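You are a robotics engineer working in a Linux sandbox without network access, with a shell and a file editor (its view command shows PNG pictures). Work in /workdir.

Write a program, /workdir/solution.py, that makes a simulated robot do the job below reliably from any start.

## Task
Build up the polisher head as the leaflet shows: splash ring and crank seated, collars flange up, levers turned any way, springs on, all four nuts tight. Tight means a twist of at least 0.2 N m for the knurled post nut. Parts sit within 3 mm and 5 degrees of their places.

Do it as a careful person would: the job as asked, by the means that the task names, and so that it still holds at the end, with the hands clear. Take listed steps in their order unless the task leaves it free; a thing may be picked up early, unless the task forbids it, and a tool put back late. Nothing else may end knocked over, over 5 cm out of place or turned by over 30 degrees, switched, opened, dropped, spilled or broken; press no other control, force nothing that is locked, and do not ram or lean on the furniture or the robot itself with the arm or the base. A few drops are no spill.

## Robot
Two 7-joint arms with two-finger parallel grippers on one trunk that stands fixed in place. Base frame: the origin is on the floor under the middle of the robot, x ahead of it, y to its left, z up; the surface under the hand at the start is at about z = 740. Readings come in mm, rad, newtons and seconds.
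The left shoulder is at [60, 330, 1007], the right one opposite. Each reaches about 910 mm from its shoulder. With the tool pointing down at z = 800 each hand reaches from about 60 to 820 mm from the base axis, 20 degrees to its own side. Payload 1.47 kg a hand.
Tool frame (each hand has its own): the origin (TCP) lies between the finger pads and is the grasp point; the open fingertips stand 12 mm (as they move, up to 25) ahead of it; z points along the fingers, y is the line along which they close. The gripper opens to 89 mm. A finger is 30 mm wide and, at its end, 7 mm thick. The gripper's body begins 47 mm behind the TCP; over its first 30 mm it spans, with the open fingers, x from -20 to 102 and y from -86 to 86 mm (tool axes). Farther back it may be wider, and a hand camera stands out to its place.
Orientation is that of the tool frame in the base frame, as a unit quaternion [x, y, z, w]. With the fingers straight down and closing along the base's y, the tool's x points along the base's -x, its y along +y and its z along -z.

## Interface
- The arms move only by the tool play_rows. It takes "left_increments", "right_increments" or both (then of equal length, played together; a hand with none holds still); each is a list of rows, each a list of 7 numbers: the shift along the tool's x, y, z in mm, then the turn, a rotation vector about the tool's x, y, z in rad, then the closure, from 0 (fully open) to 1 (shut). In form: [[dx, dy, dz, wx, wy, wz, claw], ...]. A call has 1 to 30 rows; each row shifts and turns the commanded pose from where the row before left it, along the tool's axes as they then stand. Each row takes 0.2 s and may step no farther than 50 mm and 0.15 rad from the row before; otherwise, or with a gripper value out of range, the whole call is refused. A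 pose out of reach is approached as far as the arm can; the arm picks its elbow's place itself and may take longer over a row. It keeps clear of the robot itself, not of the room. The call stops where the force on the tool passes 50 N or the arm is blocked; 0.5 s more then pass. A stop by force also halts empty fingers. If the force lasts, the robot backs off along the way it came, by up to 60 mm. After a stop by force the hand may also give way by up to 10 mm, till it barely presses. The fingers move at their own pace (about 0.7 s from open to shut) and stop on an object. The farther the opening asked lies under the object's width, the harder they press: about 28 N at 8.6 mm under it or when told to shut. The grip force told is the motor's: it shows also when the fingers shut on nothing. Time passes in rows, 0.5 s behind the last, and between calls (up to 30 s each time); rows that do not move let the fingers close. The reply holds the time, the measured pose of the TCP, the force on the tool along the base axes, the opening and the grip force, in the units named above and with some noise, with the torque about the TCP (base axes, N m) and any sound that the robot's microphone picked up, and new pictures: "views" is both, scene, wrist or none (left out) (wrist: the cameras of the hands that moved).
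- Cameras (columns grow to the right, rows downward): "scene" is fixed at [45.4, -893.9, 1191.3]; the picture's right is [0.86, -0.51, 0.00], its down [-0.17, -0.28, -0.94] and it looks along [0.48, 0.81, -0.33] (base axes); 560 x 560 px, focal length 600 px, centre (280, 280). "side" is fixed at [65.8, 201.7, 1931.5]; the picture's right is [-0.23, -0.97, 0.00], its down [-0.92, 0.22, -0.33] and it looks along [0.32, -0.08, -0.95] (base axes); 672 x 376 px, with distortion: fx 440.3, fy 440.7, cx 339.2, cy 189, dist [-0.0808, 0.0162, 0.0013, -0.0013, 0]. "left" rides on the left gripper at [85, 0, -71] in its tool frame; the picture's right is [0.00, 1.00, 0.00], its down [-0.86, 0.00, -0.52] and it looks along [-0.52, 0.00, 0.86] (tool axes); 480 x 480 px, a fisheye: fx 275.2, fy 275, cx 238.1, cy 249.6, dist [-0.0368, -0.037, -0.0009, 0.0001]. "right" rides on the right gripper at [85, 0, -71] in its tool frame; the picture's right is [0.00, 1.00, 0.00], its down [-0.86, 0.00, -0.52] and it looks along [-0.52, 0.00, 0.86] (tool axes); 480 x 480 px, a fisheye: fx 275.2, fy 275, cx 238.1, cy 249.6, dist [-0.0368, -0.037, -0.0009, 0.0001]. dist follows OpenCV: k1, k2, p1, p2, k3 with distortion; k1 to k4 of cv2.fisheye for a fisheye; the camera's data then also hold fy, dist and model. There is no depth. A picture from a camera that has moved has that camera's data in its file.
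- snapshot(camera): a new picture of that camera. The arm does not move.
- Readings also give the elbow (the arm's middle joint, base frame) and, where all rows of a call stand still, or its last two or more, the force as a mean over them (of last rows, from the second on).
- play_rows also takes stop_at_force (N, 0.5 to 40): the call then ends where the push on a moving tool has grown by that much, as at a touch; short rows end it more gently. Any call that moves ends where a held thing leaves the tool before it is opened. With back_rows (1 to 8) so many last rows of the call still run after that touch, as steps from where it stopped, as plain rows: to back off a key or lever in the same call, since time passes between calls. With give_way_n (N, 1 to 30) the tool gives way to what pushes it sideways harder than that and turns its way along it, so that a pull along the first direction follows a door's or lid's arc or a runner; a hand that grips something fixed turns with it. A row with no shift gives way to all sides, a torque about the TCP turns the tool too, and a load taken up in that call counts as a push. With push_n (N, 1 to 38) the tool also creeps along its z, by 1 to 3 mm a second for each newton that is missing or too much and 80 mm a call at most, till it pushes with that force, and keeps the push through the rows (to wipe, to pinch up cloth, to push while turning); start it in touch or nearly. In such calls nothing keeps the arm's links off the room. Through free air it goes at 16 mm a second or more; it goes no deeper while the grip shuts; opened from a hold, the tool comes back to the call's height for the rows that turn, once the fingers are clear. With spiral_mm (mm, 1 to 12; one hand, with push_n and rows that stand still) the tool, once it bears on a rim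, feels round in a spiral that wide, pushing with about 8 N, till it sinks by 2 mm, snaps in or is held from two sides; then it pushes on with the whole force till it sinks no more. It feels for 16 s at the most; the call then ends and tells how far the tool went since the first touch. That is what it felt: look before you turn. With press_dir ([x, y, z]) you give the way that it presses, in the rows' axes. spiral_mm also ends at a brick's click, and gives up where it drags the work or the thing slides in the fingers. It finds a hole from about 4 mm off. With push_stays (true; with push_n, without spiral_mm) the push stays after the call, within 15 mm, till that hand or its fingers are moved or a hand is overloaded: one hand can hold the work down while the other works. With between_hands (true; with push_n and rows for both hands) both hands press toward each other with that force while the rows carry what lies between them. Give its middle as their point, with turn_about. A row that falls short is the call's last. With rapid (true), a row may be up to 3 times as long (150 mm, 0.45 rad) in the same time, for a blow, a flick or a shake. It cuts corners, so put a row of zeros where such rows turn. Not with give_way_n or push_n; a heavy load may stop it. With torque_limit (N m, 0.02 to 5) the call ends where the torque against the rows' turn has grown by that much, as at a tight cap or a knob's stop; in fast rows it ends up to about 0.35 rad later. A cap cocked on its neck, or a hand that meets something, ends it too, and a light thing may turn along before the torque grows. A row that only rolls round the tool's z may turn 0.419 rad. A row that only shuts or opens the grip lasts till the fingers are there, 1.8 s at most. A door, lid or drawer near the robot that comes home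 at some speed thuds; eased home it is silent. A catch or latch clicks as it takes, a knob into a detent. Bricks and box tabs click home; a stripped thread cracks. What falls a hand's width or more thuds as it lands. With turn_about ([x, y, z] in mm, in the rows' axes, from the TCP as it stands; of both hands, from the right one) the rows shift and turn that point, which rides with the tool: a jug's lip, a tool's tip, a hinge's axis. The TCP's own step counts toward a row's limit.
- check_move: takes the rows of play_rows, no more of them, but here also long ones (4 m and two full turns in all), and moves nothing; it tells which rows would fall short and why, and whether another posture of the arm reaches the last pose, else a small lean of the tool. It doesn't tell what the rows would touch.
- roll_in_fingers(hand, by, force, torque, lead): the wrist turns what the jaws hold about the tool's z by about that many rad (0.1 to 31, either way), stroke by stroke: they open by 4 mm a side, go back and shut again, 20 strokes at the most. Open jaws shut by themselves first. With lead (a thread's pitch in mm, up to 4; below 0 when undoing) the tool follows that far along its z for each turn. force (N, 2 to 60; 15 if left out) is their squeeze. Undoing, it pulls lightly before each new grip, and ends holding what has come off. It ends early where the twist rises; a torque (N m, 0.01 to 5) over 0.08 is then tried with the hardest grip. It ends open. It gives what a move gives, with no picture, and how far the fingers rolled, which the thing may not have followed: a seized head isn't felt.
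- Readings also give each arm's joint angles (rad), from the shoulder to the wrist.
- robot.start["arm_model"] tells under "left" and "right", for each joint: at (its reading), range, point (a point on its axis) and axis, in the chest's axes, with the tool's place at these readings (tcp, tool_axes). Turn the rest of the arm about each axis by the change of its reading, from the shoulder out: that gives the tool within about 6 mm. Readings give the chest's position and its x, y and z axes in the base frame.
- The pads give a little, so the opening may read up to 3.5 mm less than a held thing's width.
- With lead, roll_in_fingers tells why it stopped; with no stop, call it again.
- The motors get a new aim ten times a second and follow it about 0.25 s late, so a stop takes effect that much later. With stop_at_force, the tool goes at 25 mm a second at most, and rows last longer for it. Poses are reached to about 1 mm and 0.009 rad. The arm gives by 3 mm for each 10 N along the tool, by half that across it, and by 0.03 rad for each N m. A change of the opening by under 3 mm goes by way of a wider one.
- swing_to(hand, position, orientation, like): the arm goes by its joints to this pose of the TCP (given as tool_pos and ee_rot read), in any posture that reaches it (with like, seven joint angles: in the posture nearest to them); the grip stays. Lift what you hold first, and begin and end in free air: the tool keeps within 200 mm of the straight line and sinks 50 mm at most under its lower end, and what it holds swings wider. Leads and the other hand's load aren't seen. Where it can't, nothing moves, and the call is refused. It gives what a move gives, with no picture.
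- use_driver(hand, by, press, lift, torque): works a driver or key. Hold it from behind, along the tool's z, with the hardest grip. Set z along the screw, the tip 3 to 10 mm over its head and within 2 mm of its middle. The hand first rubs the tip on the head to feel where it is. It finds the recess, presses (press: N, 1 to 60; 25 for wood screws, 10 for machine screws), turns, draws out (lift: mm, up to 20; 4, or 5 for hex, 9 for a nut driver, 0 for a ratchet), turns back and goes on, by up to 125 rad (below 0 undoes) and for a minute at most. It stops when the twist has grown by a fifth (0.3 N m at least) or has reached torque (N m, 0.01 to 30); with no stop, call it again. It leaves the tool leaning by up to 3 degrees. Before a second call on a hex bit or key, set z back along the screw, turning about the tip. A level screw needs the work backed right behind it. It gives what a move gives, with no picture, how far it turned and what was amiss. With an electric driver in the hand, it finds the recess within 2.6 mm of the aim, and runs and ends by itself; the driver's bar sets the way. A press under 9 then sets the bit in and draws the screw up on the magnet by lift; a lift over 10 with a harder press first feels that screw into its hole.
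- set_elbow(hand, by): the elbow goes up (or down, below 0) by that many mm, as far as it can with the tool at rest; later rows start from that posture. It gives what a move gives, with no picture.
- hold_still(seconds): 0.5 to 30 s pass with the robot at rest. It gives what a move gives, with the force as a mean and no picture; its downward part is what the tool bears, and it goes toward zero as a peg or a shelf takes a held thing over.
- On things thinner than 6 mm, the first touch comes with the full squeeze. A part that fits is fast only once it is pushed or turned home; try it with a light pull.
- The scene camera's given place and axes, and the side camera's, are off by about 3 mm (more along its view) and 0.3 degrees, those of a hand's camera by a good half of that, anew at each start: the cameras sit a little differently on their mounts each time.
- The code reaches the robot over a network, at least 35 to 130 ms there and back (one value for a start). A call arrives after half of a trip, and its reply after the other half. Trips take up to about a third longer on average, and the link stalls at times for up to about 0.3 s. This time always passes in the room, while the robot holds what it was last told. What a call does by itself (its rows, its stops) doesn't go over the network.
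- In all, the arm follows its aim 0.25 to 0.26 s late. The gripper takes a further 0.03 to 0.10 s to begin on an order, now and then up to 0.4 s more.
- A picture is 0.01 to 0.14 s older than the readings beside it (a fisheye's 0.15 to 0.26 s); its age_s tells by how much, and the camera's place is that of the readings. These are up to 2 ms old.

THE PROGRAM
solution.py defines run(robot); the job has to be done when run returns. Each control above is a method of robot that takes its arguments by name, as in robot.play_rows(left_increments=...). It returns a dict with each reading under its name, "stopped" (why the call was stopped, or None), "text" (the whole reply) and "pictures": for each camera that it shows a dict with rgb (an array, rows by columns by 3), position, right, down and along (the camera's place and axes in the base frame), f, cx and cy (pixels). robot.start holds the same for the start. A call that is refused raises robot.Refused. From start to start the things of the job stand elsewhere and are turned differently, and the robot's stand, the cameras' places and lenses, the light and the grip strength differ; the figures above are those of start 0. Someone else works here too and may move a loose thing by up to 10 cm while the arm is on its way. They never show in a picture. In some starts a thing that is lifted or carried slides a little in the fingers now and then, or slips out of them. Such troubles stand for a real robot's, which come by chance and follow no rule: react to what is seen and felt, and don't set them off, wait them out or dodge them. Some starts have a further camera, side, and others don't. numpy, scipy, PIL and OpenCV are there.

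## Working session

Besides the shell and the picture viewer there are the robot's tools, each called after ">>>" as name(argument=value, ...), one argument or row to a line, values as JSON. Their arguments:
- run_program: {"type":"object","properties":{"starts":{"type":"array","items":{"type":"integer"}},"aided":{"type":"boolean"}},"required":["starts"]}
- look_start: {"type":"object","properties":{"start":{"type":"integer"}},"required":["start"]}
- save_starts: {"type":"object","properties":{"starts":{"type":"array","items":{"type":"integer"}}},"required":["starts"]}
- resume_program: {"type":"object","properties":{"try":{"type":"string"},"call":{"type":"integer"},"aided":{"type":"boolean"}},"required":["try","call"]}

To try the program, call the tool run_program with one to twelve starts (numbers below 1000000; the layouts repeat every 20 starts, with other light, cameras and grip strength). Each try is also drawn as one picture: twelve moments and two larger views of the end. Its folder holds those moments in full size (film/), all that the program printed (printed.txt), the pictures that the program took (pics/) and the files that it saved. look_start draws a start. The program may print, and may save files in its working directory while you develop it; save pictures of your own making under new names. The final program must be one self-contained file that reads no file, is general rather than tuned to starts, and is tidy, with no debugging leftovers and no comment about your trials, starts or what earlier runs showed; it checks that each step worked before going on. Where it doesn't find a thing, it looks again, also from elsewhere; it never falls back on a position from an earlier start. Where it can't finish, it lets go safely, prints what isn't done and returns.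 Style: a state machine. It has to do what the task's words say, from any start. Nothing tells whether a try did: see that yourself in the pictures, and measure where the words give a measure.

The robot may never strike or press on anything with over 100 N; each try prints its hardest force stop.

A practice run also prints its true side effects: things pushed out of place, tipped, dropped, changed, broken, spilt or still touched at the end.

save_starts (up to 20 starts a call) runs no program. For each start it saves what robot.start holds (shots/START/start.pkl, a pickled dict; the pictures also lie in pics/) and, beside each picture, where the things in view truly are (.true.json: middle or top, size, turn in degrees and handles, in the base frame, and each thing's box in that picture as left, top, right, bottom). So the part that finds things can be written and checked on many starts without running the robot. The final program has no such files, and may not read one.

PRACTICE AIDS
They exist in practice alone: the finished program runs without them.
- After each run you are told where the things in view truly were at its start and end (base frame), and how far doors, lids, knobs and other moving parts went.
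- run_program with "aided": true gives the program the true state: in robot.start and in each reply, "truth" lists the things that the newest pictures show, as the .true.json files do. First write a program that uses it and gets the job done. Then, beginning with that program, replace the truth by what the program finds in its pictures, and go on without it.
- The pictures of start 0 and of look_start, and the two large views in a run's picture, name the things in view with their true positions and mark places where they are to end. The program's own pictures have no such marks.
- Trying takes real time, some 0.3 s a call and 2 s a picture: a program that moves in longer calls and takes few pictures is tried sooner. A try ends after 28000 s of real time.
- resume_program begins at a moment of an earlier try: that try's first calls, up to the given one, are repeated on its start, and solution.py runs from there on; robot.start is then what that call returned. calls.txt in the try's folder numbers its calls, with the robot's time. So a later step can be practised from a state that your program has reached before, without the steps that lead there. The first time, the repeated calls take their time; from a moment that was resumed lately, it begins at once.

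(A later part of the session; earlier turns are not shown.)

```bash
cd /workdir; cat src/e_bench.py src/f_arm.py
```

```text
# ---------------------------------------------------------------- what is on the bench

def middle_of(kind):
    return (kind.skin[0].min(0) + kind.skin[0].max(0)) / 2


def places_on(pose, offsets):
    return [pose.apply([x, y, 0])[:2] for x, y in offsets]


class Bench:
    """The fixtures, the loose parts and the parts already in place."""

    def __init__(self, plate, strip, leaflet, outline):
        self.plate, self.strip, self.leaflet, self.outline = plate, strip, leaflet, outline
        self.loose, self.placed = [], []

    @property
    def posts(self):
        return places_on(self.plate, itertools.product((-POST_OFFSET, POST_OFFSET), repeat=2))

    @property
    def pegs(self):
        return places_on(self.strip, [(0, y) for y in PEG_OFFSETS]) if self.strip else []

    def seats(self, kind):
        """The places of this kind that are still empty."""
        centres = self.posts if kind.count == 4 else [self.plate.p[:2]]
        return [Pose([*centre, kind.seat], self.plate.R) for centre in centres
                if not any(part.kind is kind and flat_distance(part.pose.p, centre) < 20 for part in self.placed)]

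    def on_plate(self, part):
        return np.abs(self.plate.local(part.points.mean(0))[:2]).max() < PLATE_HALF

    def by_leaflet(self, point):
        if self.leaflet is None:
            return False
        behind, aside, _ = self.leaflet.local(point)
        return behind > -45 and abs(aside) < LEAFLET_HALF + 20

    def nooks(self):
        """Poses of a hand from which it sees down along the sides of the plate and the foot of the leaflet."""
        poses = [self.plate @ facing_down([0, 0, 190], yaw) @ Pose([50, 0, 0]) for yaw in (0, 90, 180, 270)]
        return poses + [self.leaflet @ facing_down([-50, y, 190], 180) for y in (-140, 0, 140) if self.leaflet]

    def supports(self, point):
        """The heights on which a part near this point may rest."""
        if self.strip and np.all(np.abs(self.strip.local(point)[:2]) < np.add(STRIP_HALF, 20)):
            return [BENCH, STRIP_TOP]
        return [BENCH]

    def fixture_points(self):
        clouds = [self.plate.apply(block(PLATE_HALF + 2, PLATE_HALF + 2, BENCH - PLATE_TOP, 0, 6.0)),
                  self.plate.apply(lathe([(0, BOSS_TOP - PLATE_TOP), (BOSS_RADIUS, BOSS_TOP - PLATE_TOP)], 6.0)[0]),
                  pin(7, BOSS_TOP, STUB_TOP, self.plate.p[:2])]
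        clouds += [pin(POST_RADIUS, PLATE_TOP, POST_TIP, post) for post in self.posts]
        clouds += [pin(PEG_RADIUS, STRIP_TOP, PEG_TOP, peg) for peg in self.pegs]
        if self.strip:
            clouds.append(self.strip.apply(block(*STRIP_HALF, BENCH - STRIP_TOP, 0, 4.0)))
        if self.leaflet:
            half, slope, back = LEAFLET_HALF + 8, [LEAFLET_DEPTH, 0, LEAFLET_HEIGHT], [LEAFLET_DEPTH, 0, 0]
            clouds.append(self.leaflet.apply(sheet([-8, -half, 0], slope, [0, 2 * half, 0], 7.0)))
            sides = [sheet([-8, y, 0], back, [0, 0, LEAFLET_HEIGHT], 7.0) for y in (-half, half)]
            clouds += [self.leaflet.apply(p[p[:, 2] * LEAFLET_DEPTH < (p[:, 0] + 8) * LEAFLET_HEIGHT]) for p in sides]
        return np.concatenate(clouds)

    def obstacles(self, without=None):
        """Points on everything but one part."""
        parts = [part for part in self.loose + self.placed if part is not without]
        clouds = [part.points[::1 if part.kind is RING else 2] for part in parts]   # closer than a finger is thick
        return np.concatenate([self.fixture_points(), *clouds])

    def room_for(self, part):
        """How far a part, seen from above, is from everything else."""
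        return float(cKDTree(self.obstacles(part)[:, :2]).query(part.points[:, :2])[0].min())

    def free_spots(self, part):
        """Points on the mat with room for this part, and how much room each has to spare."""
        spots = sheet([*self.outline.min(0)[:2], BENCH], *np.diag(np.ptp(self.outline, axis=0))[:2], 15.0)
        sides = ConvexHull(self.outline[:, :2]).equations
        inside = -(spots[:, :2] @ sides[:, :2].T + sides[:, 2]).max(1)
        room = np.minimum(cKDTree(self.obstacles(part)[:, :2]).query(spots[:, :2])[0], inside)
        spare = room - np.linalg.norm(part.kind.skin[0][:, :2] - middle_of(part.kind)[:2], axis=1).max()
        return spots[spare > 15], spare[spare > 15]

    # Finding the loose parts.

    def mat_in(self, view):
        """The pixels that show the mat or what is on it."""
        return view.mask_of([np.concatenate([self.outline, self.outline - UP])])

    def searchable(self, view, pegs=True):
        """For each colour, the pixels where it can only belong to a loose part beside the plate."""
        known = [body for part in self.placed if part.kind is not RING for body in part.bodies]
        known.append(self.plate.apply(box_corners(PLATE_HALF - 3, PLATE_HALF - 3, 0, 1)))
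        if self.leaflet:
            wedge = [(x, y, z) for y in (-LEAFLET_HALF - 8, LEAFLET_HALF + 8) for x, z in (
                (-5, 0), (LEAFLET_DEPTH + 30, 0), (LEAFLET_DEPTH + 30, LEAFLET_HEIGHT + 60))]
            known.append(self.leaflet.apply(wedge))
        coloured = ~grown(~self.mat_in(view) | view.mask_of(known), 3)
        steel = [self.plate.apply(box_corners(PLATE_HALF + 2, PLATE_HALF + 2, BENCH - PLATE_TOP, 0))]
        steel += [drum_corners(POST_RADIUS + 1, PLATE_TOP, POST_TIP, post) for post in self.posts]
        steel += [drum_corners(PEG_RADIUS + 1, STRIP_TOP, PEG_TOP, peg) for peg in self.pegs if pegs]
        return {"blue": coloured, "brass": coloured.copy(), "grey": coloured & ~view.mask_of(steel, 2)}

    def update(self, view, held=None):
        """Checks the known parts against a view, forgets those that are gone and adds new ones."""
        free = self.searchable(view)

        def explain(part, margin=3):
            cover = view.mask_of(part.bodies, margin)
            for mask in free.values():
                mask &= ~cover

        if held:
            explain(held, 12)
        for part in sorted(self.loose, key=lambda part: np.linalg.norm(part.pose.p - view.pose.p)):
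            if steepness(view, part.pose.p) > 0.55 and not self.confirm(part, view, free[part.kind.colour]):
                self.loose.remove(part)
            else:
                explain(part)
        for colour, mask in free.items():
            for _ in range(2):
                new = [part for blob in blobs(view, colour, mask) if (part := self.recognise(view, colour, mask, blob))]
                for part in new:
                    self.add(part)
                    explain(part)
                if not new:
                    break

    def forget(self, view):
        """Drops what is known of the parts that this view shows well, so that they are judged anew."""
        self.loose = [part for part in self.loose if steepness(view, part.pose.p) < 0.7
                      or lookup(view.clear, view.project(part.points)).min() < 0.5]

    def confirm(self, part, view, mask):
        """Measures a known part again; False if the view shows that it is not there."""
        matcher = Matcher(part.kind, view, view.evidence(part.kind.colour, mask), part.pose.p)
        judged, agreement = matcher.agreement(part.pose)
        if judged < 0.7 or (agreement > 0.2 and matcher.range > max(part.seen_from, 200)):
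            return True
        pose, _ = refine([matcher], part.pose, [2, 2, 0, 0, 0, 4 * (part.kind.keyed or part.pose.tilt > 45)], rounds=10)
        if matcher.agreement(pose)[1] < 0.2:
            return matcher.range > 1.5 * part.seen_from and agreement > -0.6
        part.inspected &= flat_distance(pose.p, part.pose.p) < 6
        part.pose, part.seen_from = pose, matcher.range
        return True

    def recognise(self, view, colour, mask, blob):
        """The part that best explains a blob of this colour; None if none does or too little of it is in view."""
        pixel, point, area = blob
        evidence, best = view.evidence(colour, mask), (None, 0.0)
        for kind in KINDS:
            matcher = Matcher(kind, view, evidence, point)
            if kind.colour != colour or not 0.2 < area / (np.pi * kind.radius ** 2 * (1 + kind.keyed)) < 3.5:
                continue
            pose, score = identify([matcher], pixel, self.supports(point))
            judged, agreement = matcher.agreement(pose)
            if agreement > 0.35 and score > best[1]:
                best = (Part(kind, pose, matcher.range) if judged > 0.7 else None, score)
        return best[0]

    def inspect(self, part, views):
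        """Finds from two views what a part is and how it lies; None if they do not both show one."""
        colour, middle = part.kind.colour, part.points.mean(0)
        self.loose = [other for other in self.loose if other is not part and not twins(other, part)]
        if part.kind is RING:
            return self.keep(self.find_ring(views, middle, 70.0), part)
        others = [body for other in self.loose for body in other.bodies]
        masks = [self.searchable(view, pegs=False)[colour] & ~view.mask_of(others, 1) for view in views]
        near = [blob for blob in blobs(views[0], colour, masks[0]) if flat_distance(blob[1], middle) < 35]
        if not near:
            return None
        weights = [area * np.exp(-(flat_distance(point, middle) / 22) ** 2) for _, point, area in near]
        pixel = np.average([blob[0] for blob in near], 0, weights)
        best = (None, 0.0)
        for kind in KINDS:
            if kind.colour != colour or kind is RING:
                continue
            matchers = [Matcher(kind, view, view.evidence(colour, mask), middle) for view, mask in zip(views, masks)]
            pose, score = identify(matchers, pixel, self.supports(middle))
            if kind is NUT and pose.R[:, 2] @ part.pose.R[:, 2] < -0.5:   # both of its ends look alike
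                pose = turned_over(kind, pose)
            found = Part(kind, self.settled(kind, pose), matchers[0].range, True)
            agreement = min(matcher.agreement(pose)[1] for matcher in matchers)
            if score > best[1] and agreement > 0.4 and found.points[:, 2].min() > BENCH - 4:
                best = (found, score)
        return self.keep(best[0], part)

    def keep(self, found, known):
        """Adds a part, if one was found, in place of what seemed to be there; it takes over a known one's record."""
        if found:
            self.loose = [part for part in self.loose if flat_distance(part.pose.p, found.pose.p) > found.kind.radius]
            self.loose.append(found)
            if known:
                found.failures, found.bad_grips = known.failures, known.bad_grips
        return found

    def find_ring(self, views, near, reach):
        """The ring, if the views show it within reach of a point."""
        matchers = [Matcher(RING, view, view.evidence("dark", self.mat_in(view)), near) for view in views]
        pose = locate_ring(matchers, near, reach)
        return pose and Part(RING, pose, 0.0, True)

    def find_on_plate(self, kind, views, bare):
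        """The part of this kind that has fallen on the plate, or None; a grey one shows against the bare views."""
        if kind is RING:
            return self.find_ring(views, self.plate.p, PLATE_HALF + RING.radius)
        known = [body for part in self.placed if part.kind is not RING for body in part.bodies]
        if kind.colour == "grey":
            landmarks = self.plate.apply(circle(PLATE_HALF, 0, 3)[0])
            shown = [view.changes(before, landmarks) for view, before in zip(views, bare)]
        else:
            shown = [view.evidence(kind.colour) for view in views]
        shown = [evidence * ~view.mask_of(known, 2) for view, evidence in zip(views, shown)]
        side = 2 * PLATE_HALF
        grid = self.plate.apply(sheet([-PLATE_HALF, -PLATE_HALF, 17], [side, 0, 0], [0, side, 0], 3.0))
        cover = np.mean([lookup(cv2.GaussianBlur(np.maximum(evidence, 0), (0, 0), 7), view.project(grid))
                         for view, evidence in zip(views, shown)], 0)
        if cover.max() < 0.45:
            return None
        if kind.colour == "grey":
            shown = [0.5 * np.minimum(evidence, 0.3) for evidence in shown]   # shadows are changes too
        matchers = [Matcher(kind, view, evidence, self.plate.p) for view, evidence in zip(views, shown)]
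        pose = locate(matchers, grid[cover > 0.85 * cover.max()])
        pose = pose.shifted(max(PLATE_TOP + 2 - Part(kind, pose).points[:, 2].min(), 0) * UP)
        return Part(kind, turned_over(kind, pose) if kind in (SPRING, NUT) and pose.tilt > 90 else pose, 0.0, True)

    def settled(self, kind, pose, drop=4.0):
        """The pose with what is known of how parts rest: on a support, and square if nearly so."""
        for roll, pitch in kind.rests[:1] if kind is LEVER else kind.rests:
            rest = turn("y", pitch) @ turn("x", roll)
            if angle_between(pose.R[2], rest[2]) < (5 if kind is LEVER else 20):
                pose = Pose(pose.p, tipped(pose.R @ rest[2], UP) @ pose.R)
        lowest = pose.apply(kind.skin[0])[:, 2].min()
        support = min(self.supports(pose.p), key=lambda z: abs(z - lowest))
        return pose.shifted((support - lowest) * UP) if abs(support - lowest) < drop else pose

    def add(self, new):
        """Adds a part; of two that are in the same place, the one seen from nearer is kept."""
        known = [part for part in self.loose if twins(part, new)]
        if all(part.seen_from > new.seen_from for part in known):
            self.loose = [part for part in self.loose if part not in known] + [new]


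def twins(a, b):
    """Whether two parts are so close that they must be one."""
    apart = flat_distance(a.points.mean(0), b.points.mean(0))
    return a.kind.colour == b.kind.colour and apart < 0.6 * (a.kind.radius + b.kind.radius)


def steepness(view, point):
    """The sine of the camera's elevation over a point."""
    return float(unit(view.pose.p - point)[2])


def blobs(view, colour, mask):
    """Pixel, place and area (mm², as the camera faces it) of each patch of a colour."""
    shown = view.evidence(colour, mask) > 0.2
    shown = cv2.morphologyEx(np.uint8(shown), cv2.MORPH_OPEN, np.ones((2, 2), np.uint8)) > 0
    count, labels = cv2.connectedComponents(np.uint8(grown(shown, 2)))
    found = []
    for label in range(1, count):
        rows, columns = np.nonzero(shown & (labels == label))
        pixel = np.array([columns.mean(), rows.mean()])
        point = view.point_at(pixel, BENCH + 15)
        area = len(rows) * (np.linalg.norm(point - view.pose.p) / view.focal[0]) ** 2
        if area > 60 and steepness(view, point) > 0.55:
            found.append((pixel, point, area))
    return found


# ---------------------------------------------------------------- the arms

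PARKING = {"left": (330, 560, 1025), "right": (330, -520, 1025)}
MAX_DRIFT = 1.3


class Trouble(Exception):
    """A step did not work."""


def facing_down(position, yaw):
    return Pose(position, turn("z", yaw) @ DOWN)


def lean_and_yaw(R):
    """Splits a tool's rotation into a lean from straight down (rotation vector) and a yaw."""
    lean = tipped(-UP, R[:, 2])
    return Rotation.from_matrix(lean).as_rotvec(), heading((lean.T @ R @ DOWN)[:, 0])


class Arm:
    """One arm with its gripper and camera.

    The wrist's swing is the tool's yaw counted from where the camera faces the arm's own shoulder;
    the last joint covers it from about 0 to 360 degrees and cannot go round.
    """

    OPEN, REACH, NEAREST, ACROSS, WRIST_LIMIT = 89.0, 636.0, 210.0, 67.0, 2.6

    def __init__(self, robot, name):
        self.robot, self.name, self.side = robot, name, 1 if name == "left" else -1
        start = robot.start
        chest = Pose(start["chest position"], np.transpose(start["chest axes"]))
        self.shoulder = chest.apply(start["arm_model"][name]["point"][0])
        self.easy = np.array([440.0, 180.0 * self.side, 0.0])   # a place over which it moves freely
        self.claw, self.mount_error = 0.0, np.zeros(3)
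        self.read(start)

    def read(self, reply):
        self.reply = reply
        self.pose = Pose(reply[self.name + "_tool_pos"], Rotation.from_quat(reply[self.name + "_ee_rot"]).as_matrix())
        self.gap = reply[self.name + "_finger_gap"]
        self.shoulder_turn, *_, self.wrist = reply[self.name + "_joint angles"]

    def view(self):
        """The picture of the last reply."""
        return View(self.reply["pictures"][self.name], self.pose, self.gap, self.mount_error)

    # Where the arm can go.

    def swing(self, pose):
        swing = self.side * (lean_and_yaw(pose.R)[1] - heading(pose.p - self.shoulder)) % 360
        if pose is self.pose:
            swing += 360 * round((np.degrees(self.wrist) + 180 - swing) / 360)
        return swing

    def swung(self, position, swing):
        """The pose straight down over a point with this swing."""
        return facing_down(position, heading(np.subtract(position, self.shoulder)) + self.side * swing)

    def stretch(self, pose):
        """How far the arm has to reach for a pose, as a share of what it can."""
        flange, along = pose.backed(247).p - self.shoulder, pose.R[:, 2]
        return np.linalg.norm(flange - 76 * unit(flange - (flange @ along) * along)) / self.REACH

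    def in_range(self, pose, limit=1.0):
        """Whether a pose is not too far, too near the shoulder or across the body; a limit under 1 adds a margin."""
        flange, margin = pose.backed(247).p - self.shoulder, 1 - limit
        return (self.stretch(pose) < limit and np.hypot(*flange[:2]) > self.NEAREST + 200 * margin
                and -self.side * heading(flange) < self.ACROSS - 60 * margin)

    def reaches(self, pose):
        return self.in_range(pose) and 20 < self.swing(pose) < 340

    def within_reach(self, pose):
        """The pose, drawn toward the shoulder or away from it if need be."""
        inward = unit((self.shoulder - pose.p) * [1, 1, 0])
        shifted = (pose.shifted(by * inward) for by in sorted(range(-200, 200, 4), key=abs))
        return next(filter(self.in_range, shifted), pose)

    def path(self, start, goal, step=40.0, angle=0.14):
        """Poses from start to goal, no more than a step (mm) and an angle (rad) apart."""
        (lean0, _), (lean1, _) = lean_and_yaw(start.R), lean_and_yaw(goal.R)
        swing0, swing1 = self.swing(start), self.swing(goal)
        if abs(wrap(swing1 - swing0)) < 15:
            swing1 = swing0 + wrap(swing1 - swing0)

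        def at(t):
            level = self.swung(start.p + t * (goal.p - start.p), swing0 + t * (swing1 - swing0))
            return Pose(level.p, Rotation.from_rotvec(lean0 + t * (lean1 - lean0)).as_matrix() @ level.R)

        probes = Rotation.from_matrix([at(t).R for t in np.linspace(0, 1, 13)])
        turning = 12 * (probes[:-1].inv() * probes[1:]).magnitude().max()
        count = int(max(np.linalg.norm(goal.p - start.p) / step, turning / angle)) + 1
        return [at(t) for t in np.linspace(0, 1, count + 1)[1:]]

    def rows(self, waypoints, step=40.0, angle=0.14):
        """The rows that lead through the waypoints, with a pause at each."""
        rows, last = [], self.pose
        for waypoint in waypoints:
            for pose in self.path(last, waypoint, step, angle):
                move = last.inverse() @ pose
                rows.append([*move.p.tolist(), *Rotation.from_matrix(move.R).as_rotvec().tolist(), self.claw])
                last = pose
            rows.append(self.still())
            last = waypoint
        return rows

    def can_follow(self, waypoints):
        rows = [row for row in self.rows(waypoints, 400.0, 1.2) if any(row[:6])]
        try:
            reply = self.robot.check_move(**{self.name + "_increments": rows})
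        except self.robot.Refused:
            return False
        return self.name + " hand would fall short" not in reply["text"]

    def drift(self):
        """How far (rad) the first joint is turned away from the hand; it creeps toward its end as the arm works."""
        return self.shoulder_turn + self.side * np.radians(heading(self.pose.p - self.shoulder))

    # Moving.

    def straighten(self):
        """Brings the elbow back over the line from the shoulder to the wrist; the tool may lean inward."""
        pose = self.pose
        lean, bearing = np.radians([angle_between(pose.R[:, 2], -UP), heading(pose.backed(247).p - self.shoulder)])
        wrist = np.radians(self.swing(pose) - 180) - lean
        like = np.array([-self.side * bearing, -0.2, 0.0, 2.3, 0.7 * lean, 1.3 + 0.5 * lean, wrist])
        if abs(self.shoulder_turn - like[0]) > MAX_DRIFT / 2:
            with contextlib.suppress(self.robot.Refused):
                self.read(self.robot.swing_to(hand=self.name, position=pose.p.tolist(), like=like.tolist(),
                                              orientation=Rotation.from_matrix(pose.R).as_quat().tolist()))

    def parking(self):
        return self.swung(PARKING[self.name], np.clip(self.swing(self.pose), 30, 330))

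    def reach_across(self, pose):
        """Goes from the parking place to a level pose that points toward the other arm."""
        self.move(Pose([pose.p[0], 300 * self.side, pose.p[2]], pose.R))
        self.straighten()
        self.move(pose)

    def still(self):
        return [0.0] * 6 + [self.claw]

    def play(self, rows, look=False, **options):
        """Plays any number of rows; returns why they were stopped, or None."""
        calls = [rows[i:i + 30] for i in range(0, len(rows), 30)]
        for call in calls:
            views = "wrist" if look and call is calls[-1] else "none"
            self.read(self.robot.play_rows(**{self.name + "_increments": call}, views=views, **options))
            if self.reply["stopped"]:
                return self.reply["stopped"]
            if "out of reach" in self.reply["text"]:
                return "out of reach"
        return None

    def move(self, *waypoints, look=False, step=40.0):
        """Goes through free air; with look, returns the view from the last waypoint."""
        stopped = self.play(self.rows(waypoints, step) + [self.still()] * look, look)
        if stopped or np.linalg.norm(self.pose.p - waypoints[-1].p) > 12:
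            raise Trouble(f"the {self.name} hand did not get to its aim: {stopped}")
        return self.view() if look else None

    def home_in(self, goal, tolerance=0.6):
        """Corrects small errors by shifts alone, since turns bring new ones."""
        for _ in range(4):
            if flat_distance(self.pose.p, goal.p) < tolerance:
                break
            self.move(Pose(goal.p, self.pose.R))

    def feel(self, goal, force=6.0, step=3.0):
        """Goes slowly to the goal; True if a touch ends the move."""
        return bool(self.play(self.rows([goal], step)[:-1], stop_at_force=force))

    def set_gap(self, gap):
        """Sets the opening that the next rows ask for."""
        self.claw = float(np.clip(1 - gap / self.OPEN, 0, 1))

    def grip(self, gap):
        self.set_gap(gap)
        self.play([self.still()])

    def roll(self, angle, advance=0.0, **options):
        """Rolls about the tool's z (rad) while going this far along it; returns why it was stopped, or None."""
        count = int(abs(angle) / 0.41) + 1
        return self.play([[0.0, 0.0, advance / count, 0.0, 0.0, angle / count, self.claw]] * count, **options)

    def roll_room(self, direction):
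        """How far (rad) the wrist can still roll clockwise (1) or counter-clockwise (-1)."""
        return max(self.WRIST_LIMIT + direction * self.side * self.wrist, 0.0)


def gripper_boxes(gap):
    """Lower and upper corners of boxes round the gripper (tool frame); all but the fingers have a margin."""
    half, tip = gap / 2, fingertip(gap)
    knuckle_y, knuckle_z = np.interp(gap, [8, 40, 89], [56, 70, 86]), np.interp(gap, [8, 40, 89], [-40, -47, -66])
    boxes = [((-30, -60, -90), (30, 60, -42)), ((-46, -60, -160), (46, 60, -90)), ((-52, -52, -300), (52, 52, -160)),
             ((66, -24, -104), (116, 24, -56)), ((20, -21, -140), (100, 21, -84)), ((-66, -26, -126), (-30, 26, -72))]
    for x, y0, y1, z0, z1 in ((15, half, half + 7.5, tip - 42, tip),
                              (9.5, half, half + 14.2, tip - 52, tip - 11),
                              (18, half + 3, half + 36, -90, tip - 44),
                              (20, half + 3, knuckle_y + 5, -90, knuckle_z + 12)):
        boxes += [((-x, y0, z0), (x, y1, z1)), ((-x, -y1, z0), (x, -y0, z1))]
    return np.array(boxes, float)


def clearance(tool, boxes, obstacles=np.zeros((0, 3)), floor=BENCH):
    """The least distance from boxes that ride on the tool to the floor and to obstacle points within 30 mm."""
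    centres, halves = boxes.mean(1), np.ptp(boxes, axis=1) / 2
    room = float((tool.apply(centres)[:, 2] - halves @ np.abs(tool.R[2])).min()) - floor
    points = tool.local(obstacles[obstacles[:, 2] > floor + room - 30])
    points = points[np.all((points > boxes[:, 0].min(0) - 30) & (points < boxes[:, 1].max(0) + 30), 1)]
    if len(points):
        beyond = np.maximum(np.abs(points[:, None] - centres) - halves, 0)
        room = min(room, float(np.sqrt(dot(beyond, beyond).min())))
    return room
```

```bash
cd /workdir; cat src/g_plan.py
```

```text
# ---------------------------------------------------------------- planning a pick and place

LOOSE_TOP = BENCH + 36           # no loose part reaches higher, wherever it is moved
MIN_ROOM = 1.0                   # between the gripper and anything but the part
MAX_LEAN = 56.0                  # of the tool from straight down
UPTURNED = 135.0                 # a part that is tilted more is turned over between the hands
MAX_CHECKS = 10                  # of moves with the robot, in one search
RING_WALL = 86.3                 # the radius at which the fingers close on the ring's wall
MEETING = (420.0, 0.0, 1000.0)   # where one hand gives a part to the other
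CAMERA = (85.0, 0.0, -71.0)      # in the tool's frame


@dataclass
class Grip:
    pose: Pose           # of the tool in the part's frame
    width: float
    square: bool         # along the part's axis, so that it can be seated
    cost: float = 0.0


@dataclass
class Plan:
    arm: Arm
    grip: Grip
    opening: float
    goal: Pose           # of the part
    seats: bool          # the goal is the part's place on the head, not a spot on the mat
    taker: "Plan" = None      # how the other hand takes the part over at the goal, which is then in mid-air


def square_grips(kind):
    """Grips on the top of a part, along its axis."""
    above, yaws = fingertip(kind.width) - kind.depth, range(0, 360, 15)
    if kind is RING:
        return [Grip(Pose(R=turn("z", yaw)) @ Pose([0, y, above], DOWN), kind.width, True)
                for yaw in yaws for y in (-RING_WALL, RING_WALL)]
    if kind is LEVER:
        return [Grip(facing_down([0, 0, above + higher], yaw + askew), kind.width, True, abs(askew) / 10 + higher)
                for yaw in (0, 180) for askew in (0, -20, 20) for higher in (0, 4)]
    # The crank's turn is seen best when its pin lies in line with the camera.
    return [Grip(facing_down([0, 0, above], yaw), kind.width, True, 6 * kind.keyed * abs(np.sin(np.radians(yaw))))
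            for yaw in yaws]


def pinches(part, at_ends):
    """Middle, closing line, width and cost of each way in which two pads can squeeze a part."""
    kind, middle = part.kind, Pose([0, 0, -part.kind.height / 2])
    sections = {LEVER: [(middle, 24.0), (HANDLE @ Pose([0, 0, 39]), 14.5)],
                COLLAR: [(Pose([0, 0, -2]), 32.0), (Pose([0, 0, -20]), 26.6)]}.get(kind, [(middle, kind.width)])
    if at_ends:
        sections = [(Pose([0, 0, z]), kind.width) for z in (-3, 3 - kind.height)]
    for section, width in sections:
        section = part.pose @ section
        level = unit(np.cross(section.R[:, 2], [1e-6, 0, 1]))
        for across in Rotation.from_rotvec(np.outer(range(0, 360, 9), section.R[:, 2]), degrees=True).apply(level):
            yield section.p, across, width, 0.0
    for side in (-1, 1):
        yield (part.pose @ middle).p + kind.radius / 3 * UP, side * part.pose.R[:, 2], kind.height, 6.0


def pinch_grips(part, along=-UP, at_ends=False):
    """Grips from above that meet the part at one pinch only; those nearest to a direction in its frame first."""
    points, inverse, found = part.points[::2], part.pose.inverse(), []
    pitches = [turn("y", pitch) for pitch in (0, -11, 11, -23, 23, -37, 37, -50, 50)]
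    for middle, across, width, cost in pinches(part, at_ends):
        sideways, tip = unit(np.cross(UP, across)), fingertip(width)
        for R in np.stack([sideways, across, np.cross(sideways, across)], 1) @ pitches:
            if angle_between(R[:, 2], -UP) > MAX_LEAN:
                continue
            x, y, z = ((points - middle) @ R).T
            extra = cost + angle_between(inverse.R @ R[:, 2], along) / 3
            for aside, depth in itertools.product((0, -9, 9), (3.5, 5.6, 9, 13)):
                between = (np.abs(x - aside) < 16) & (z < depth + 1)
                if np.abs(y[between]).max() < width / 2 + 0.8 and z[between].min() > depth - 60:
                    tool = Pose(middle + R @ [aside, 0, depth - tip], R)
                    found.append(Grip(inverse @ tool, width, False, extra + abs(aside) / 3 + abs(depth - 9) / 2))
    return sorted(found, key=lambda grip: grip.cost)


def release_gap(grip, opening):
    return opening if grip.square else grip.width + 8


def hover_over(tool, gap):
    """Where the hand waits and looks before it goes down to this pose."""
    hover = tool.backed(25)
    lowest = min(hover.apply(box_corners(15, gap / 2 + 8, 0, fingertip(gap)))[:, 2])
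    top = LOOSE_TOP + (PLATE_TOP + 6 - BENCH) * (tool.p[2] > PLATE_TOP + 15)
    return hover.backed(max(top + 6 - lowest, 0) / -tool.R[2, 2])


def alike(R1, R2):
    """Whether two rotations are within about 25 degrees."""
    return np.trace(R1.T @ R2) > 2.8


def entry_height(kind):
    """The height of a part's top face when it hangs just over what it goes onto."""
    return {RING: STUB_TOP, CRANK: STUB_TOP}.get(kind, POST_TIP) + kind.height + 12


def hides(obstacles, eye, part):
    """Whether anything stands between the camera and the part."""
    sight = part.pose.p - eye
    share = (obstacles - eye) @ sight / (sight @ sight)
    off = np.linalg.norm(obstacles - eye - share[:, None] * sight, axis=1)
    return bool(np.any((share > 0) & (share < 0.97) & (off < min(part.kind.radius, 20) * share)))


class Planner:
    """Finds an arm, a grip and a goal for one part."""

    def __init__(self, bench, arms, part, use):
        """use(arm) gets the other arm out of that arm's way."""
        self.bench, self.arms, self.part, self.use = bench, arms, part, use
        self.obstacles = bench.obstacles(part)
        self.checks, self.failed = 0, []

    def plan(self):
        """Straight to a seat if that can be done, else to a spot on the mat from where it can; None if neither."""
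        part, kind, plan = self.part, self.part.kind, None
        if part.pose.tilt < {RING: 50, LEVER: 90}.get(kind, 30):
            square = self.picks(square_grips(kind))
            plan = self.search(square, self.to_seat) or self.search(square, self.to_mat)
        elif part.pose.tilt > UPTURNED and kind not in (RING, NUT):
            plan = self.search(self.picks([grip for grip in pinch_grips(part, UP) if grip.cost < 15]), self.handover)
        if plan or kind is RING:
            return plan
        grips = pinch_grips(part)
        for tilt in (max(part.pose.tilt - 45, 45), 200):   # first those that bring it nearer to upright
            plan = plan or self.search(self.picks(grip for grip in grips if self.tilt_after(grip) < tilt), self.to_mat)
        return plan or self.search(self.picks(pinch_grips(part, at_ends=True)), self.to_mat)

    def search(self, picks, method):
        """The first plan that the method makes of a pick; picks like one that has failed are skipped."""
        self.checks, self.failed = 0, []
        for arm, grip, opening in picks:
            if self.checks >= MAX_CHECKS:
                break
            if not any(other is arm and alike(R, grip.pose.R) for other, R in self.failed):
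                if plan := method(arm, grip, opening):
                    return plan
        return None

    def check(self, arm, grip, opening, waypoints=()):
        """Asks the robot whether the arm can pick the part up and go on through the waypoints."""
        self.checks += 1
        self.use(arm)
        tool = self.part.pose @ grip.pose
        works = arm.can_follow([hover_over(tool, opening), tool, arm.within_reach(tool.shifted(120 * UP)), *waypoints])
        self.failed += [] if works else [(arm, grip.pose.R)]
        return works

    def ways(self, grips, part):
        """Cost, arm, grip and opening of each way to pick a part up without touching anything else."""
        near = self.obstacles[np.linalg.norm(self.obstacles - part.pose.p, axis=1) < 400]
        floor = PLATE_TOP + 3 if self.bench.on_plate(part) else BENCH
        for grip in grips:
            tool = part.pose @ grip.pose
            if angle_between(tool.R[:, 2], -UP) > MAX_LEAN:
                continue
            if clearance(tool, gripper_boxes(grip.width + 5), near, floor) < MIN_ROOM:
                continue
            arms = [arm for arm in self.arms if arm.reaches(tool) and arm.reaches(tool.backed(45))]
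            for slack in (13.0, 8.0, 5.0) if arms else ():
                opening = grip.width + slack
                boxes, hover = gripper_boxes(opening), hover_over(tool, opening)
                way_out = tool, tool.backed(12), hover, hover.shifted(40 * UP)
                if all(clearance(pose, boxes, near, floor) >= MIN_ROOM for pose in way_out):
                    room = min(clearance(pose, boxes, near, BENCH - 10) for pose in (tool, hover))
                    cost = grip.cost + max(7 - room, 0) + (13 - slack) / 2 + 4 * hides(near, hover.apply(CAMERA), part)
                    cost += sum(8 for R in part.bad_grips if alike(R, tool.R))
                    yield from ((cost + self.effort(arm, arm.pose, tool), arm, grip, opening) for arm in arms)
                    break

    def picks(self, grips):
        """Arm, grip and opening of the first ways that are found, best first."""
        return [way[1:] for way in sorted(itertools.islice(self.ways(grips, self.part), 100), key=lambda way: way[0])]

    @staticmethod
    def effort(arm, start, goal):
        """Grows with the wrist's turn and toward the ends of the arm's range."""
        swing, across = arm.swing(goal), -arm.side * heading(goal.p - arm.shoulder)
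        return (abs(swing - arm.swing(start)) / 90 + max(abs(swing - 180) - 130, 0) / 20
                + 50 * max(arm.stretch(goal) - 0.9, 0) + max(across - 58, 0) / 2)

    def to_seat(self, arm, grip, opening):
        return self.first_workable(arm, grip, opening, self.seat_places(arm, grip), True)

    def to_mat(self, arm, grip, opening):
        return self.first_workable(arm, grip, opening, self.mat_places(arm, grip), False)

    def first_workable(self, arm, grip, opening, goals, seats):
        """A plan for the first goal with room for the gripper, if the robot confirms the move."""
        boxes = gripper_boxes(release_gap(grip, opening))
        for goal in goals:
            there = goal @ grip.pose
            over = there.shifted((entry_height(self.part.kind) - goal.p[2] if seats else 60) * UP)
            rooms = (clearance(pose, boxes, self.obstacles) for pose in (there, over, there.shifted(15 * UP)))
            if arm.reaches(there) and arm.reaches(over) and all(room >= MIN_ROOM for room in rooms):
                if self.check(arm, grip, opening, [over, there, there.backed(45)]):
                    return Plan(arm, grip, opening, goal, seats)
                break
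        return None

    def handover(self, arm, grip, opening):
        """The hands meet level, with the part's top toward the other hand."""
        other = next(other for other in self.arms if other is not arm)
        layers = np.outer((-1, 1), grip.width / 2 + np.array([0, 7, 14])).flat
        fingers = grip.pose.apply(np.concatenate(
            [sheet([-15, y, fingertip(grip.width)], [30, 0, 0], [0, 0, -40], 4.0) for y in layers]))
        takes = [take for take in self.takes
                 if clearance(take.pose, gripper_boxes(take.width + 10), fingers, floor=-1000.0) > 5]
        goals = [Pose(MEETING, turn("x", 90 * arm.side) @ turn("z", roll)) for roll in range(0, 360, 30)]

        def strain(option):
            goal, take = option
            swings = arm.swing(goal @ grip.pose), other.swing(goal @ take.pose)
            return max(abs(swing - 210) for swing in swings) + 20 * take.cost

        if not takes or not self.check(arm, grip, opening):
            return None
        goal, take = min(itertools.product(goals, takes), key=strain)
        return Plan(arm, grip, opening, goal, False, Plan(other, take, take.width + 16, goal, False))

    def takes(self):
        """Grips on the part's top with which it can be stood on the mat."""
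        grips = pinch_grips(Part(self.part.kind, Pose()))
        return [grip for grip in grips if grip.cost < 5 and self.tilt_after(grip) < 45]

    def seat_places(self, arm, grip):
        """The empty seats within reach, those that the other arm cannot serve first, each at the best turns."""
        kind, start = self.part.kind, self.part.pose @ grip.pose
        seats = [seat for seat in self.bench.seats(kind) if grip.square and serves(arm, seat)]
        for seat in sorted(seats, key=lambda seat: (sum(serves(a, seat) for a in self.arms), -seat.p[0])):
            goals = [seat @ Pose(R=turn("z", yaw)) for yaw in ([0] if kind is CRANK else range(0, 360, 15))]
            goals.sort(key=lambda goal: self.effort(arm, start, goal @ grip.pose) + self.awkwardness(goal, grip))
            yield from goals

    def awkwardness(self, goal, grip):
        """The ring is best held halfway between two posts; a lever's handle is least in the way over the plate."""
        if self.part.kind is RING:
            return 4 * abs(np.sin(np.radians(2 * heading(self.bench.plate.local((goal @ grip.pose).p)))))
        if self.part.kind is LEVER:
            return abs(wrap(goal.yaw - heading(self.bench.plate.p - goal.p))) / 10
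        return 0.0

    def mat_places(self, arm, grip):
        """Free spots from where an arm can go on to a seat, with the part as near to upright as the grip allows."""
        stance, start = self.stance(grip), self.part.pose @ grip.pose
        spots = (spot for spot in self.spots if serves(arm, Pose(spot), 0.97))
        for spot in itertools.islice(spots, 10 if stance else 0):
            goals = [Pose(spot, turn("z", yaw)) @ stance for yaw in range(0, 360, 20)]
            goals = sorted((goal for goal in goals if arm.reaches(goal @ grip.pose)),
                           key=lambda goal: self.effort(arm, start, goal @ grip.pose))
            if abs(stance.tilt - 90) < 45 and self.part.failures < 2:
                goals = filter(self.can_be_stood_up, goals)
            yield from goals

    def can_be_stood_up(self, pose):
        """Whether the part, laid on its side at this pose, can be stood up with a grip that leans toward its top."""
        leaning = Pose(pose.p, tipped(UP, -UP - pose.R[:, 2]))
        if self.checks >= MAX_CHECKS or not any(arm.in_range(leaning, 0.85) for arm in self.arms):
            return False
        self.checks += 0.3
        part = Part(self.part.kind, self.bench.settled(self.part.kind, pose, 10.0))
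        return any(self.ways((grip for grip in pinch_grips(part)[:300] if self.tilt_after(grip) < 45), part))

    def tilt_after(self, grip):
        """How far from upright the part is when it is set down from this grip."""
        stance = self.stance(grip)
        return stance.tilt if stance else np.inf

    def spots(self):
        """Free spots, well apart, that an arm with an empty seat in easy reach can serve, best first."""
        seats = self.bench.seats(self.part.kind)
        helpers = [arm for arm in self.arms if any(serves(arm, seat, 0.93) for seat in seats)] or self.arms
        spots, spare = self.bench.free_spots(self.part)
        behind = spots[:, 0] > self.bench.plate.p[0] + 100
        costs = np.linalg.norm(spots - self.part.pose.p, axis=1) / 6 - np.minimum(spare, 50) + 60 * behind
        chosen = []
        for spot in spots[np.argsort(costs)]:
            apart = all(flat_distance(spot, other) > 40 for other in chosen)
            if apart and any(serves(arm, Pose(spot), 0.95) for arm in helpers):
                chosen.append(spot)
        return chosen

    def stance(self, grip):
        """The pose, over a spot, in which the part is let go: as near to standing as the hand can get it, or None."""
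        kind, boxes = self.part.kind, gripper_boxes(grip.width + 8)
        axis = unit(np.cross(grip.pose.R[:, 2], 1e-3 * grip.pose.R[:, 0] - UP))
        leans = [0] if grip.square else [0, 12, 24, 34, 90, 106, 180]
        pitches = [kind.rests[0][1]] + [0, -12] * (kind is LEVER and not grip.square)
        options = []
        for lean, pitch in itertools.product(leans, pitches):
            R = turn("y", pitch) @ Rotation.from_rotvec(axis * lean, degrees=True).as_matrix()
            pose = Pose([*(-R @ middle_of(kind))[:2], -(kind.skin[0] @ R[2]).min()], R)
            tool = pose @ grip.pose
            fall = max(MIN_ROOM + 0.5 - clearance(tool, boxes, floor=0.0), 0)
            if fall < 5 and angle_between(tool.R[:, 2], -UP) < MAX_LEAN:
                options.append((lean / 5 + abs(pitch - pitches[0]) / 5 + fall, pose.shifted(fall * UP)))
        return min(options, key=lambda option: option[0])[1] if options else None


def serves(arm, place, limit=1.0):
    """Whether the arm can work straight down at a place, and over it."""
    return arm.in_range(facing_down([*place.p[:2], POST_TIP + 70], 0), limit)
```

```bash
cd /workdir; sed -n 1,300p src/h_job.py
```

```text
# ---------------------------------------------------------------- the job

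SURVEY_HEIGHT = 1025.0
SURVEY = {"left": [(380, 500), (400, 180), (600, 400)], "right": [(380, -430), (400, -130), (600, -250)]}
PITCH, TIGHT = 1.25, 0.22        # the posts' thread (mm) and the twist that a nut has to bear (N m)
THREAD_RUN = 7.0                 # how far a nut goes down from where its thread takes
MIN_RUN, MAX_RUN = 25.0, 70.0    # the turn (rad) within which it has to come home
MAX_TROUBLES, MAX_SEARCHES, MAX_FAILURES, MAX_STEPS = 25, 8, 4, 600


@dataclass
class Thread:
    """A nut's way down its post."""

    start: float         # height of the hand where the thread took
    turned: float = 0.0
    tight: bool = False

    @property
    def height(self):
        return self.start - min(self.turned * PITCH / (2 * np.pi), THREAD_RUN)


class Job:
    """The state machine: each state is a method that returns the next one, or None at the end."""

    def __init__(self, robot):
        self.robot = robot
        self.arms = [Arm(robot, "right"), Arm(robot, "left")]
        self.arm = None          # the arm at work; the other one is parked
        self.bench = None
        self.bare = []           # views of the plate with only the ring and the crank on it
        self.part = self.plan = None
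        self.held = None         # the pose of the part in the tool's frame while it is in the fingers
        self.thread = None       # of the nut that is being run down
        self.searches = self.troubles = self.loose_nuts = 0
        self.seatings = self.put_offs = 0      # failed tries to seat the held part and to set it down

    def run(self):
        state = self.survey
        for _ in range(MAX_STEPS):
            try:
                state = state()
            except (Trouble, self.robot.Refused, ValueError, QhullError) as trouble:
                print(f"{state.__name__}: {trouble}")
                self.troubles += 1
                state = self.recover if self.troubles < MAX_TROUBLES + 4 else None
            if state is None:
                break
        self.finish()

    # Getting about.

    def use(self, arm):
        if self.arm and (self.arm is not arm or abs(arm.drift()) > MAX_DRIFT):
            self.park()
        self.arm = arm

    def park(self):
        self.travel(self.arm.parking())
        self.arm.straighten()

    def travel(self, goal, look=False):
        """Takes the working hand up, over everything and down to the goal."""
        arm = self.arm
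        if self.bench is None:
            return arm.move(goal, look=look)
        obstacles = self.bench.obstacles()
        if self.held:
            points = self.held.apply(self.part.kind.skin[0])
            boxes = np.concatenate([gripper_boxes(arm.gap), [[points.min(0), points.max(0)]]])
        else:
            boxes = np.concatenate([gripper_boxes(arm.gap), gripper_boxes(arm.OPEN * (1 - arm.claw))])
        for height, detour in itertools.product((0, 850, 890, 915, 940, 980, 1030, 1080), (False, True)):
            up, over = route = [arm.within_reach(pose.at_height(height)) if height > pose.p[2] else pose
                                for pose in (arm.pose, goal)]
            if detour:
                halfway = np.minimum((up.p + over.p) / 2, [self.bench.plate.p[0], np.inf, np.inf])
                route.insert(1, arm.swung(halfway, (arm.swing(up) + arm.swing(over)) / 2))
            poses = [route[0]] + [pose for a, b in zip(route, route[1:]) for pose in arm.path(a, b, 15.0, 0.15)]
            margin = np.clip(3 + max(flat_distance(up.p, over.p), abs(arm.swing(up) - arm.swing(over))) / 3, 3, 15)
            if all(clearance(pose, boxes, obstacles, LOOSE_TOP) >= margin for pose in poses):
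                break
        else:
            raise Trouble("there is no free way")
        if over is not goal:
            route.append(goal)
        return arm.move(*[pose for pose in route if pose is not arm.pose], look=look)

    def look_from(self, arm, pose):
        self.use(arm)
        arm.set_gap(arm.OPEN)
        return self.travel(pose, look=True)

    def lookouts(self, arm):
        """Poses high over the arm's side of the bench; each further search looks from other places."""
        shift = [(0, 0), (-70, -60), (-20, 70), (-100, 30)][(self.searches - 1) // 2 % 4]
        return [arm.swung([*spot, SURVEY_HEIGHT], max(-arm.side * heading(spot - arm.shoulder[:2]), 15))
                for spot in np.add(SURVEY[arm.name], shift)]

    def plate_views(self, yaws=(-90, 180, 90)):
        """Close views of the plate from several sides."""
        plate = self.bench.plate
        arm = min(self.arms, key=lambda arm: flat_distance(arm.shoulder, plate.p))
        poses = [facing_down([*plate.p[:2], 950], plate.yaw + yaw) for yaw in yaws]
        return [self.look_from(arm, pose) for pose in sorted(poses, key=arm.swing)]

    # Finding things.

    def survey(self):
        """Calibrates the cameras and finds the fixtures and the parts."""
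        self.searches += 1
        if self.searches > MAX_SEARCHES:
            return None
        self.arm = self.arms[1]
        self.park()
        views = []
        for arm in self.arms:
            arm.mount_error = np.zeros(3)
            seen = [self.look_from(arm, pose) for pose in self.lookouts(arm)]
            error, share = mount_error(seen)
            arm.mount_error = error * (share > 0.5)
            for view in seen:
                view.pose = view.pose.shifted(view.tool.R @ arm.mount_error)
            views += seen
        plate = find_plate(views)
        plate = plate and refine_plate(views, plate)
        if plate is None:
            print("the plate was not found")
            return self.survey
        chart = Chart(views, BENCH, ("grey", "mat"))
        self.bench = Bench(plate, find_strip(views), find_leaflet(chart, plate), find_outline(chart))
        while views:
            self.bench.update(views.pop())
        self.searches = 0
        return self.measure_plate

    def measure_plate(self):
        """Two close views from opposite sides, so that the camera's errors cancel."""
        plate = refine_plate(self.plate_views((-90, 90)), self.bench.plate)
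        if plate is None:
            raise Trouble("the plate is not where it seemed to be")
        self.bench.plate = plate
        return self.choose

    def note_plate(self):
        """Remembers how the plate looks before the small parts are carried over it."""
        self.bare = self.plate_views()
        return self.choose

    def search(self):
        """Looks for a missing part of the kind that is due, over the whole bench and into its nooks."""
        self.searches += 1
        if self.searches > MAX_SEARCHES:
            return None
        if self.searches % 2 == 0:   # from afar, a part on the plate's edge seems to lie on the mat
            return self.search_plate
        known = len(self.candidates())
        for arm in sorted(self.arms, key=lambda arm: arm is not self.arm):
            for pose in self.lookouts(arm) + sorted(filter(arm.reaches, self.bench.nooks()), key=arm.swing):
                view = self.look_from(arm, pose)
                self.bench.forget(view)
                self.bench.update(view)
                if len(self.candidates()) > known:
                    return self.choose
        return self.search_plate

    def search_plate(self):
        """Looks whether a part of the kind that is due has fallen on the plate."""
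        bench, views = self.bench, self.plate_views()
        bench.loose = [part for part in bench.loose if not bench.on_plate(part)]
        self.part = bench.keep(bench.find_on_plate(self.due(), views, self.bare), self.part)
        return self.approach if self.part else self.choose

    def due(self):
        return next((kind for kind in KINDS if self.bench.seats(kind)), None)

    def candidates(self):
        return [part for part in self.bench.loose if part.kind is self.due() and part.failures < MAX_FAILURES]

    def choose(self):
        """Takes the part next that can go to a seat most directly."""
        self.part = None
        if self.due() is None or self.troubles >= MAX_TROUBLES:
            return None
        if self.due() is COLLAR and not self.bare:
            return self.note_plate
        if not self.candidates():
            return self.search
        seats = self.bench.seats(self.due())

        def cost(part):
            arms = [arm for arm in self.arms if serves(arm, part.pose)]
            shares = [sum(serves(arm, seat) for arm in self.arms)
                      for seat in seats if any(serves(arm, seat) for arm in arms)]
            return part.failures, len(arms) + min(shares) if shares else 9, flat_distance(part.pose.p, self.arm.pose.p)

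        self.part = part = min(self.candidates(), key=cost)
        if part.kind is RING and part.failures < 1 and self.bench.room_for(part) > 12:
            part.inspected = True   # with nothing to lean on it lies flat
        if part.inspected:
            return self.approach
        return self.search_plate if self.bench.on_plate(part) else self.inspect

    def stereo_poses(self, arm, part):
        """Two poses side by side from which a hand's camera has a free view of a part."""
        middle, fixtures, obstacles = part.points.mean(0), self.bench.fixture_points(), self.bench.obstacles()

        def pair(inward, height, swing):
            pose = arm.swung([*middle[:2], height], swing).shifted(inward * unit((arm.shoulder - middle) * [1, 1, 0]))
            return [arm.within_reach(pose @ Pose([0, y, 0])) for y in (-60, 60)]

        def free(pose):
            return (arm.reaches(pose) and clearance(pose, gripper_boxes(arm.OPEN), obstacles) > 15
                    and not hides(fixtures, pose.apply(CAMERA), part))

        best = 180 if self.bench.by_leaflet(middle) else arm.swing(arm.pose)   # steel does not show against the paper
        swings = sorted(range(30, 331, 30), key=lambda swing: abs(swing - best))
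        heights = (950, 1000) if part.kind is RING else (905, 950, 1000)
        options = itertools.starmap(pair, itertools.product((0, 50, 100), heights, swings))
        poses = next((poses for poses in options if all(map(free, poses))), pair(100, 1000, 30))
        return sorted(poses, key=lambda pose: flat_distance(pose.p, arm.pose.p))

    def inspect(self):
        """Two views from side by side tell how a part lies."""
        part = self.part
        over, at_hand = facing_down(part.points.mean(0), 0), self.arm if serves(self.arm, part.pose) else None
        arm = min(self.arms, key=lambda arm: arm.stretch(over) - 0.15 * (arm is at_hand))
        self.use(arm)
        views = [self.look_from(arm, pose) for pose in self.stereo_poses(arm, part)]
        self.part = self.bench.inspect(part, views[::-1])
        if self.part and self.part.kind is part.kind:
            return self.approach
        print(f"a {part.kind.name} is not where it seemed to be")
        self.troubles += 0.5
        self.bench.update(views[-1])
        return self.choose

    # Picking up.

    def approach(self):
        """Plans the move, goes over the part and measures it once more."""
        part = self.part
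        self.plan = plan = Planner(self.bench, self.arms, part, self.use).plan()
        if plan is None:
            print(f"no way was found to pick up a {part.kind.name}")
            part.failures += 1
            part.inspected = False
            return self.choose
        self.use(plan.arm)
        self.arm.set_gap(plan.opening)
        tool = part.pose @ plan.grip.pose
        self.bench.update(self.travel(hover_over(tool, plan.opening), look=True))
        if part not in self.bench.loose or not part.inspected:
            print(f"a {part.kind.name} is not where it was")
            self.troubles += 0.5
            return self.choose
        now = part.pose @ plan.grip.pose
        room = clearance(now, gripper_boxes(plan.opening), self.bench.obstacles(part))
        if np.linalg.norm(now.p - tool.p) > 8 or room < 0.3:
            part.failures += 0.5
            return self.approach
        return self.grasp

    def grasp(self):
        arm, part, plan = self.arm, self.part, self.plan
        tool = part.pose @ plan.grip.pose
        part.bad_grips += (tool.R,)
        arm.move(tool.backed(np.linalg.norm(arm.pose.p - tool.p)))
        if arm.feel(tool, step=5.0) and np.linalg.norm(arm.pose.p - tool.p) > 2.5:
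            raise Trouble(f"the fingers met something on the way to a {part.kind.name}")
        arm.grip(0)
        if not self.holding():
            raise Trouble(f"the fingers closed to {arm.gap} mm, not on a {part.kind.name}")
        self.held = arm.pose.inverse() @ part.pose
        self.held.p[1] = plan.grip.pose.inverse().p[1]
        self.bench.loose.remove(part)
        self.seatings, self.put_offs, part.bad_grips = 0, 0, ()
        # A ring may hang on a post.
        arm.move(arm.pose.shifted(22 * UP) if part.kind is RING else arm.pose.backed(22), step=8.0)
        if not self.holding():
            raise Trouble(f"the {part.kind.name} slipped")
        return self.turn_over if plan.taker else self.carry

    def holding(self):
        width = self.plan.grip.width
        return (width - 3.5 if self.plan.grip.square else 0.6 * width) < self.arm.gap < width + 3.5

    def turn_over(self):
        """Hands an upturned part to the other hand, which takes it by its top."""
        giver, plan = self.arm, self.plan
        taker, take = plan.taker.arm, plan.taker.grip
        self.park()
        try:
            giver.reach_across(plan.goal @ self.held.inverse())
            tool = giver.pose @ self.held @ take.pose
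            taker.set_gap(plan.taker.opening)
            taker.reach_across(tool.backed(35))
            taker.feel(tool, step=5.0)
            taker.grip(0)
```

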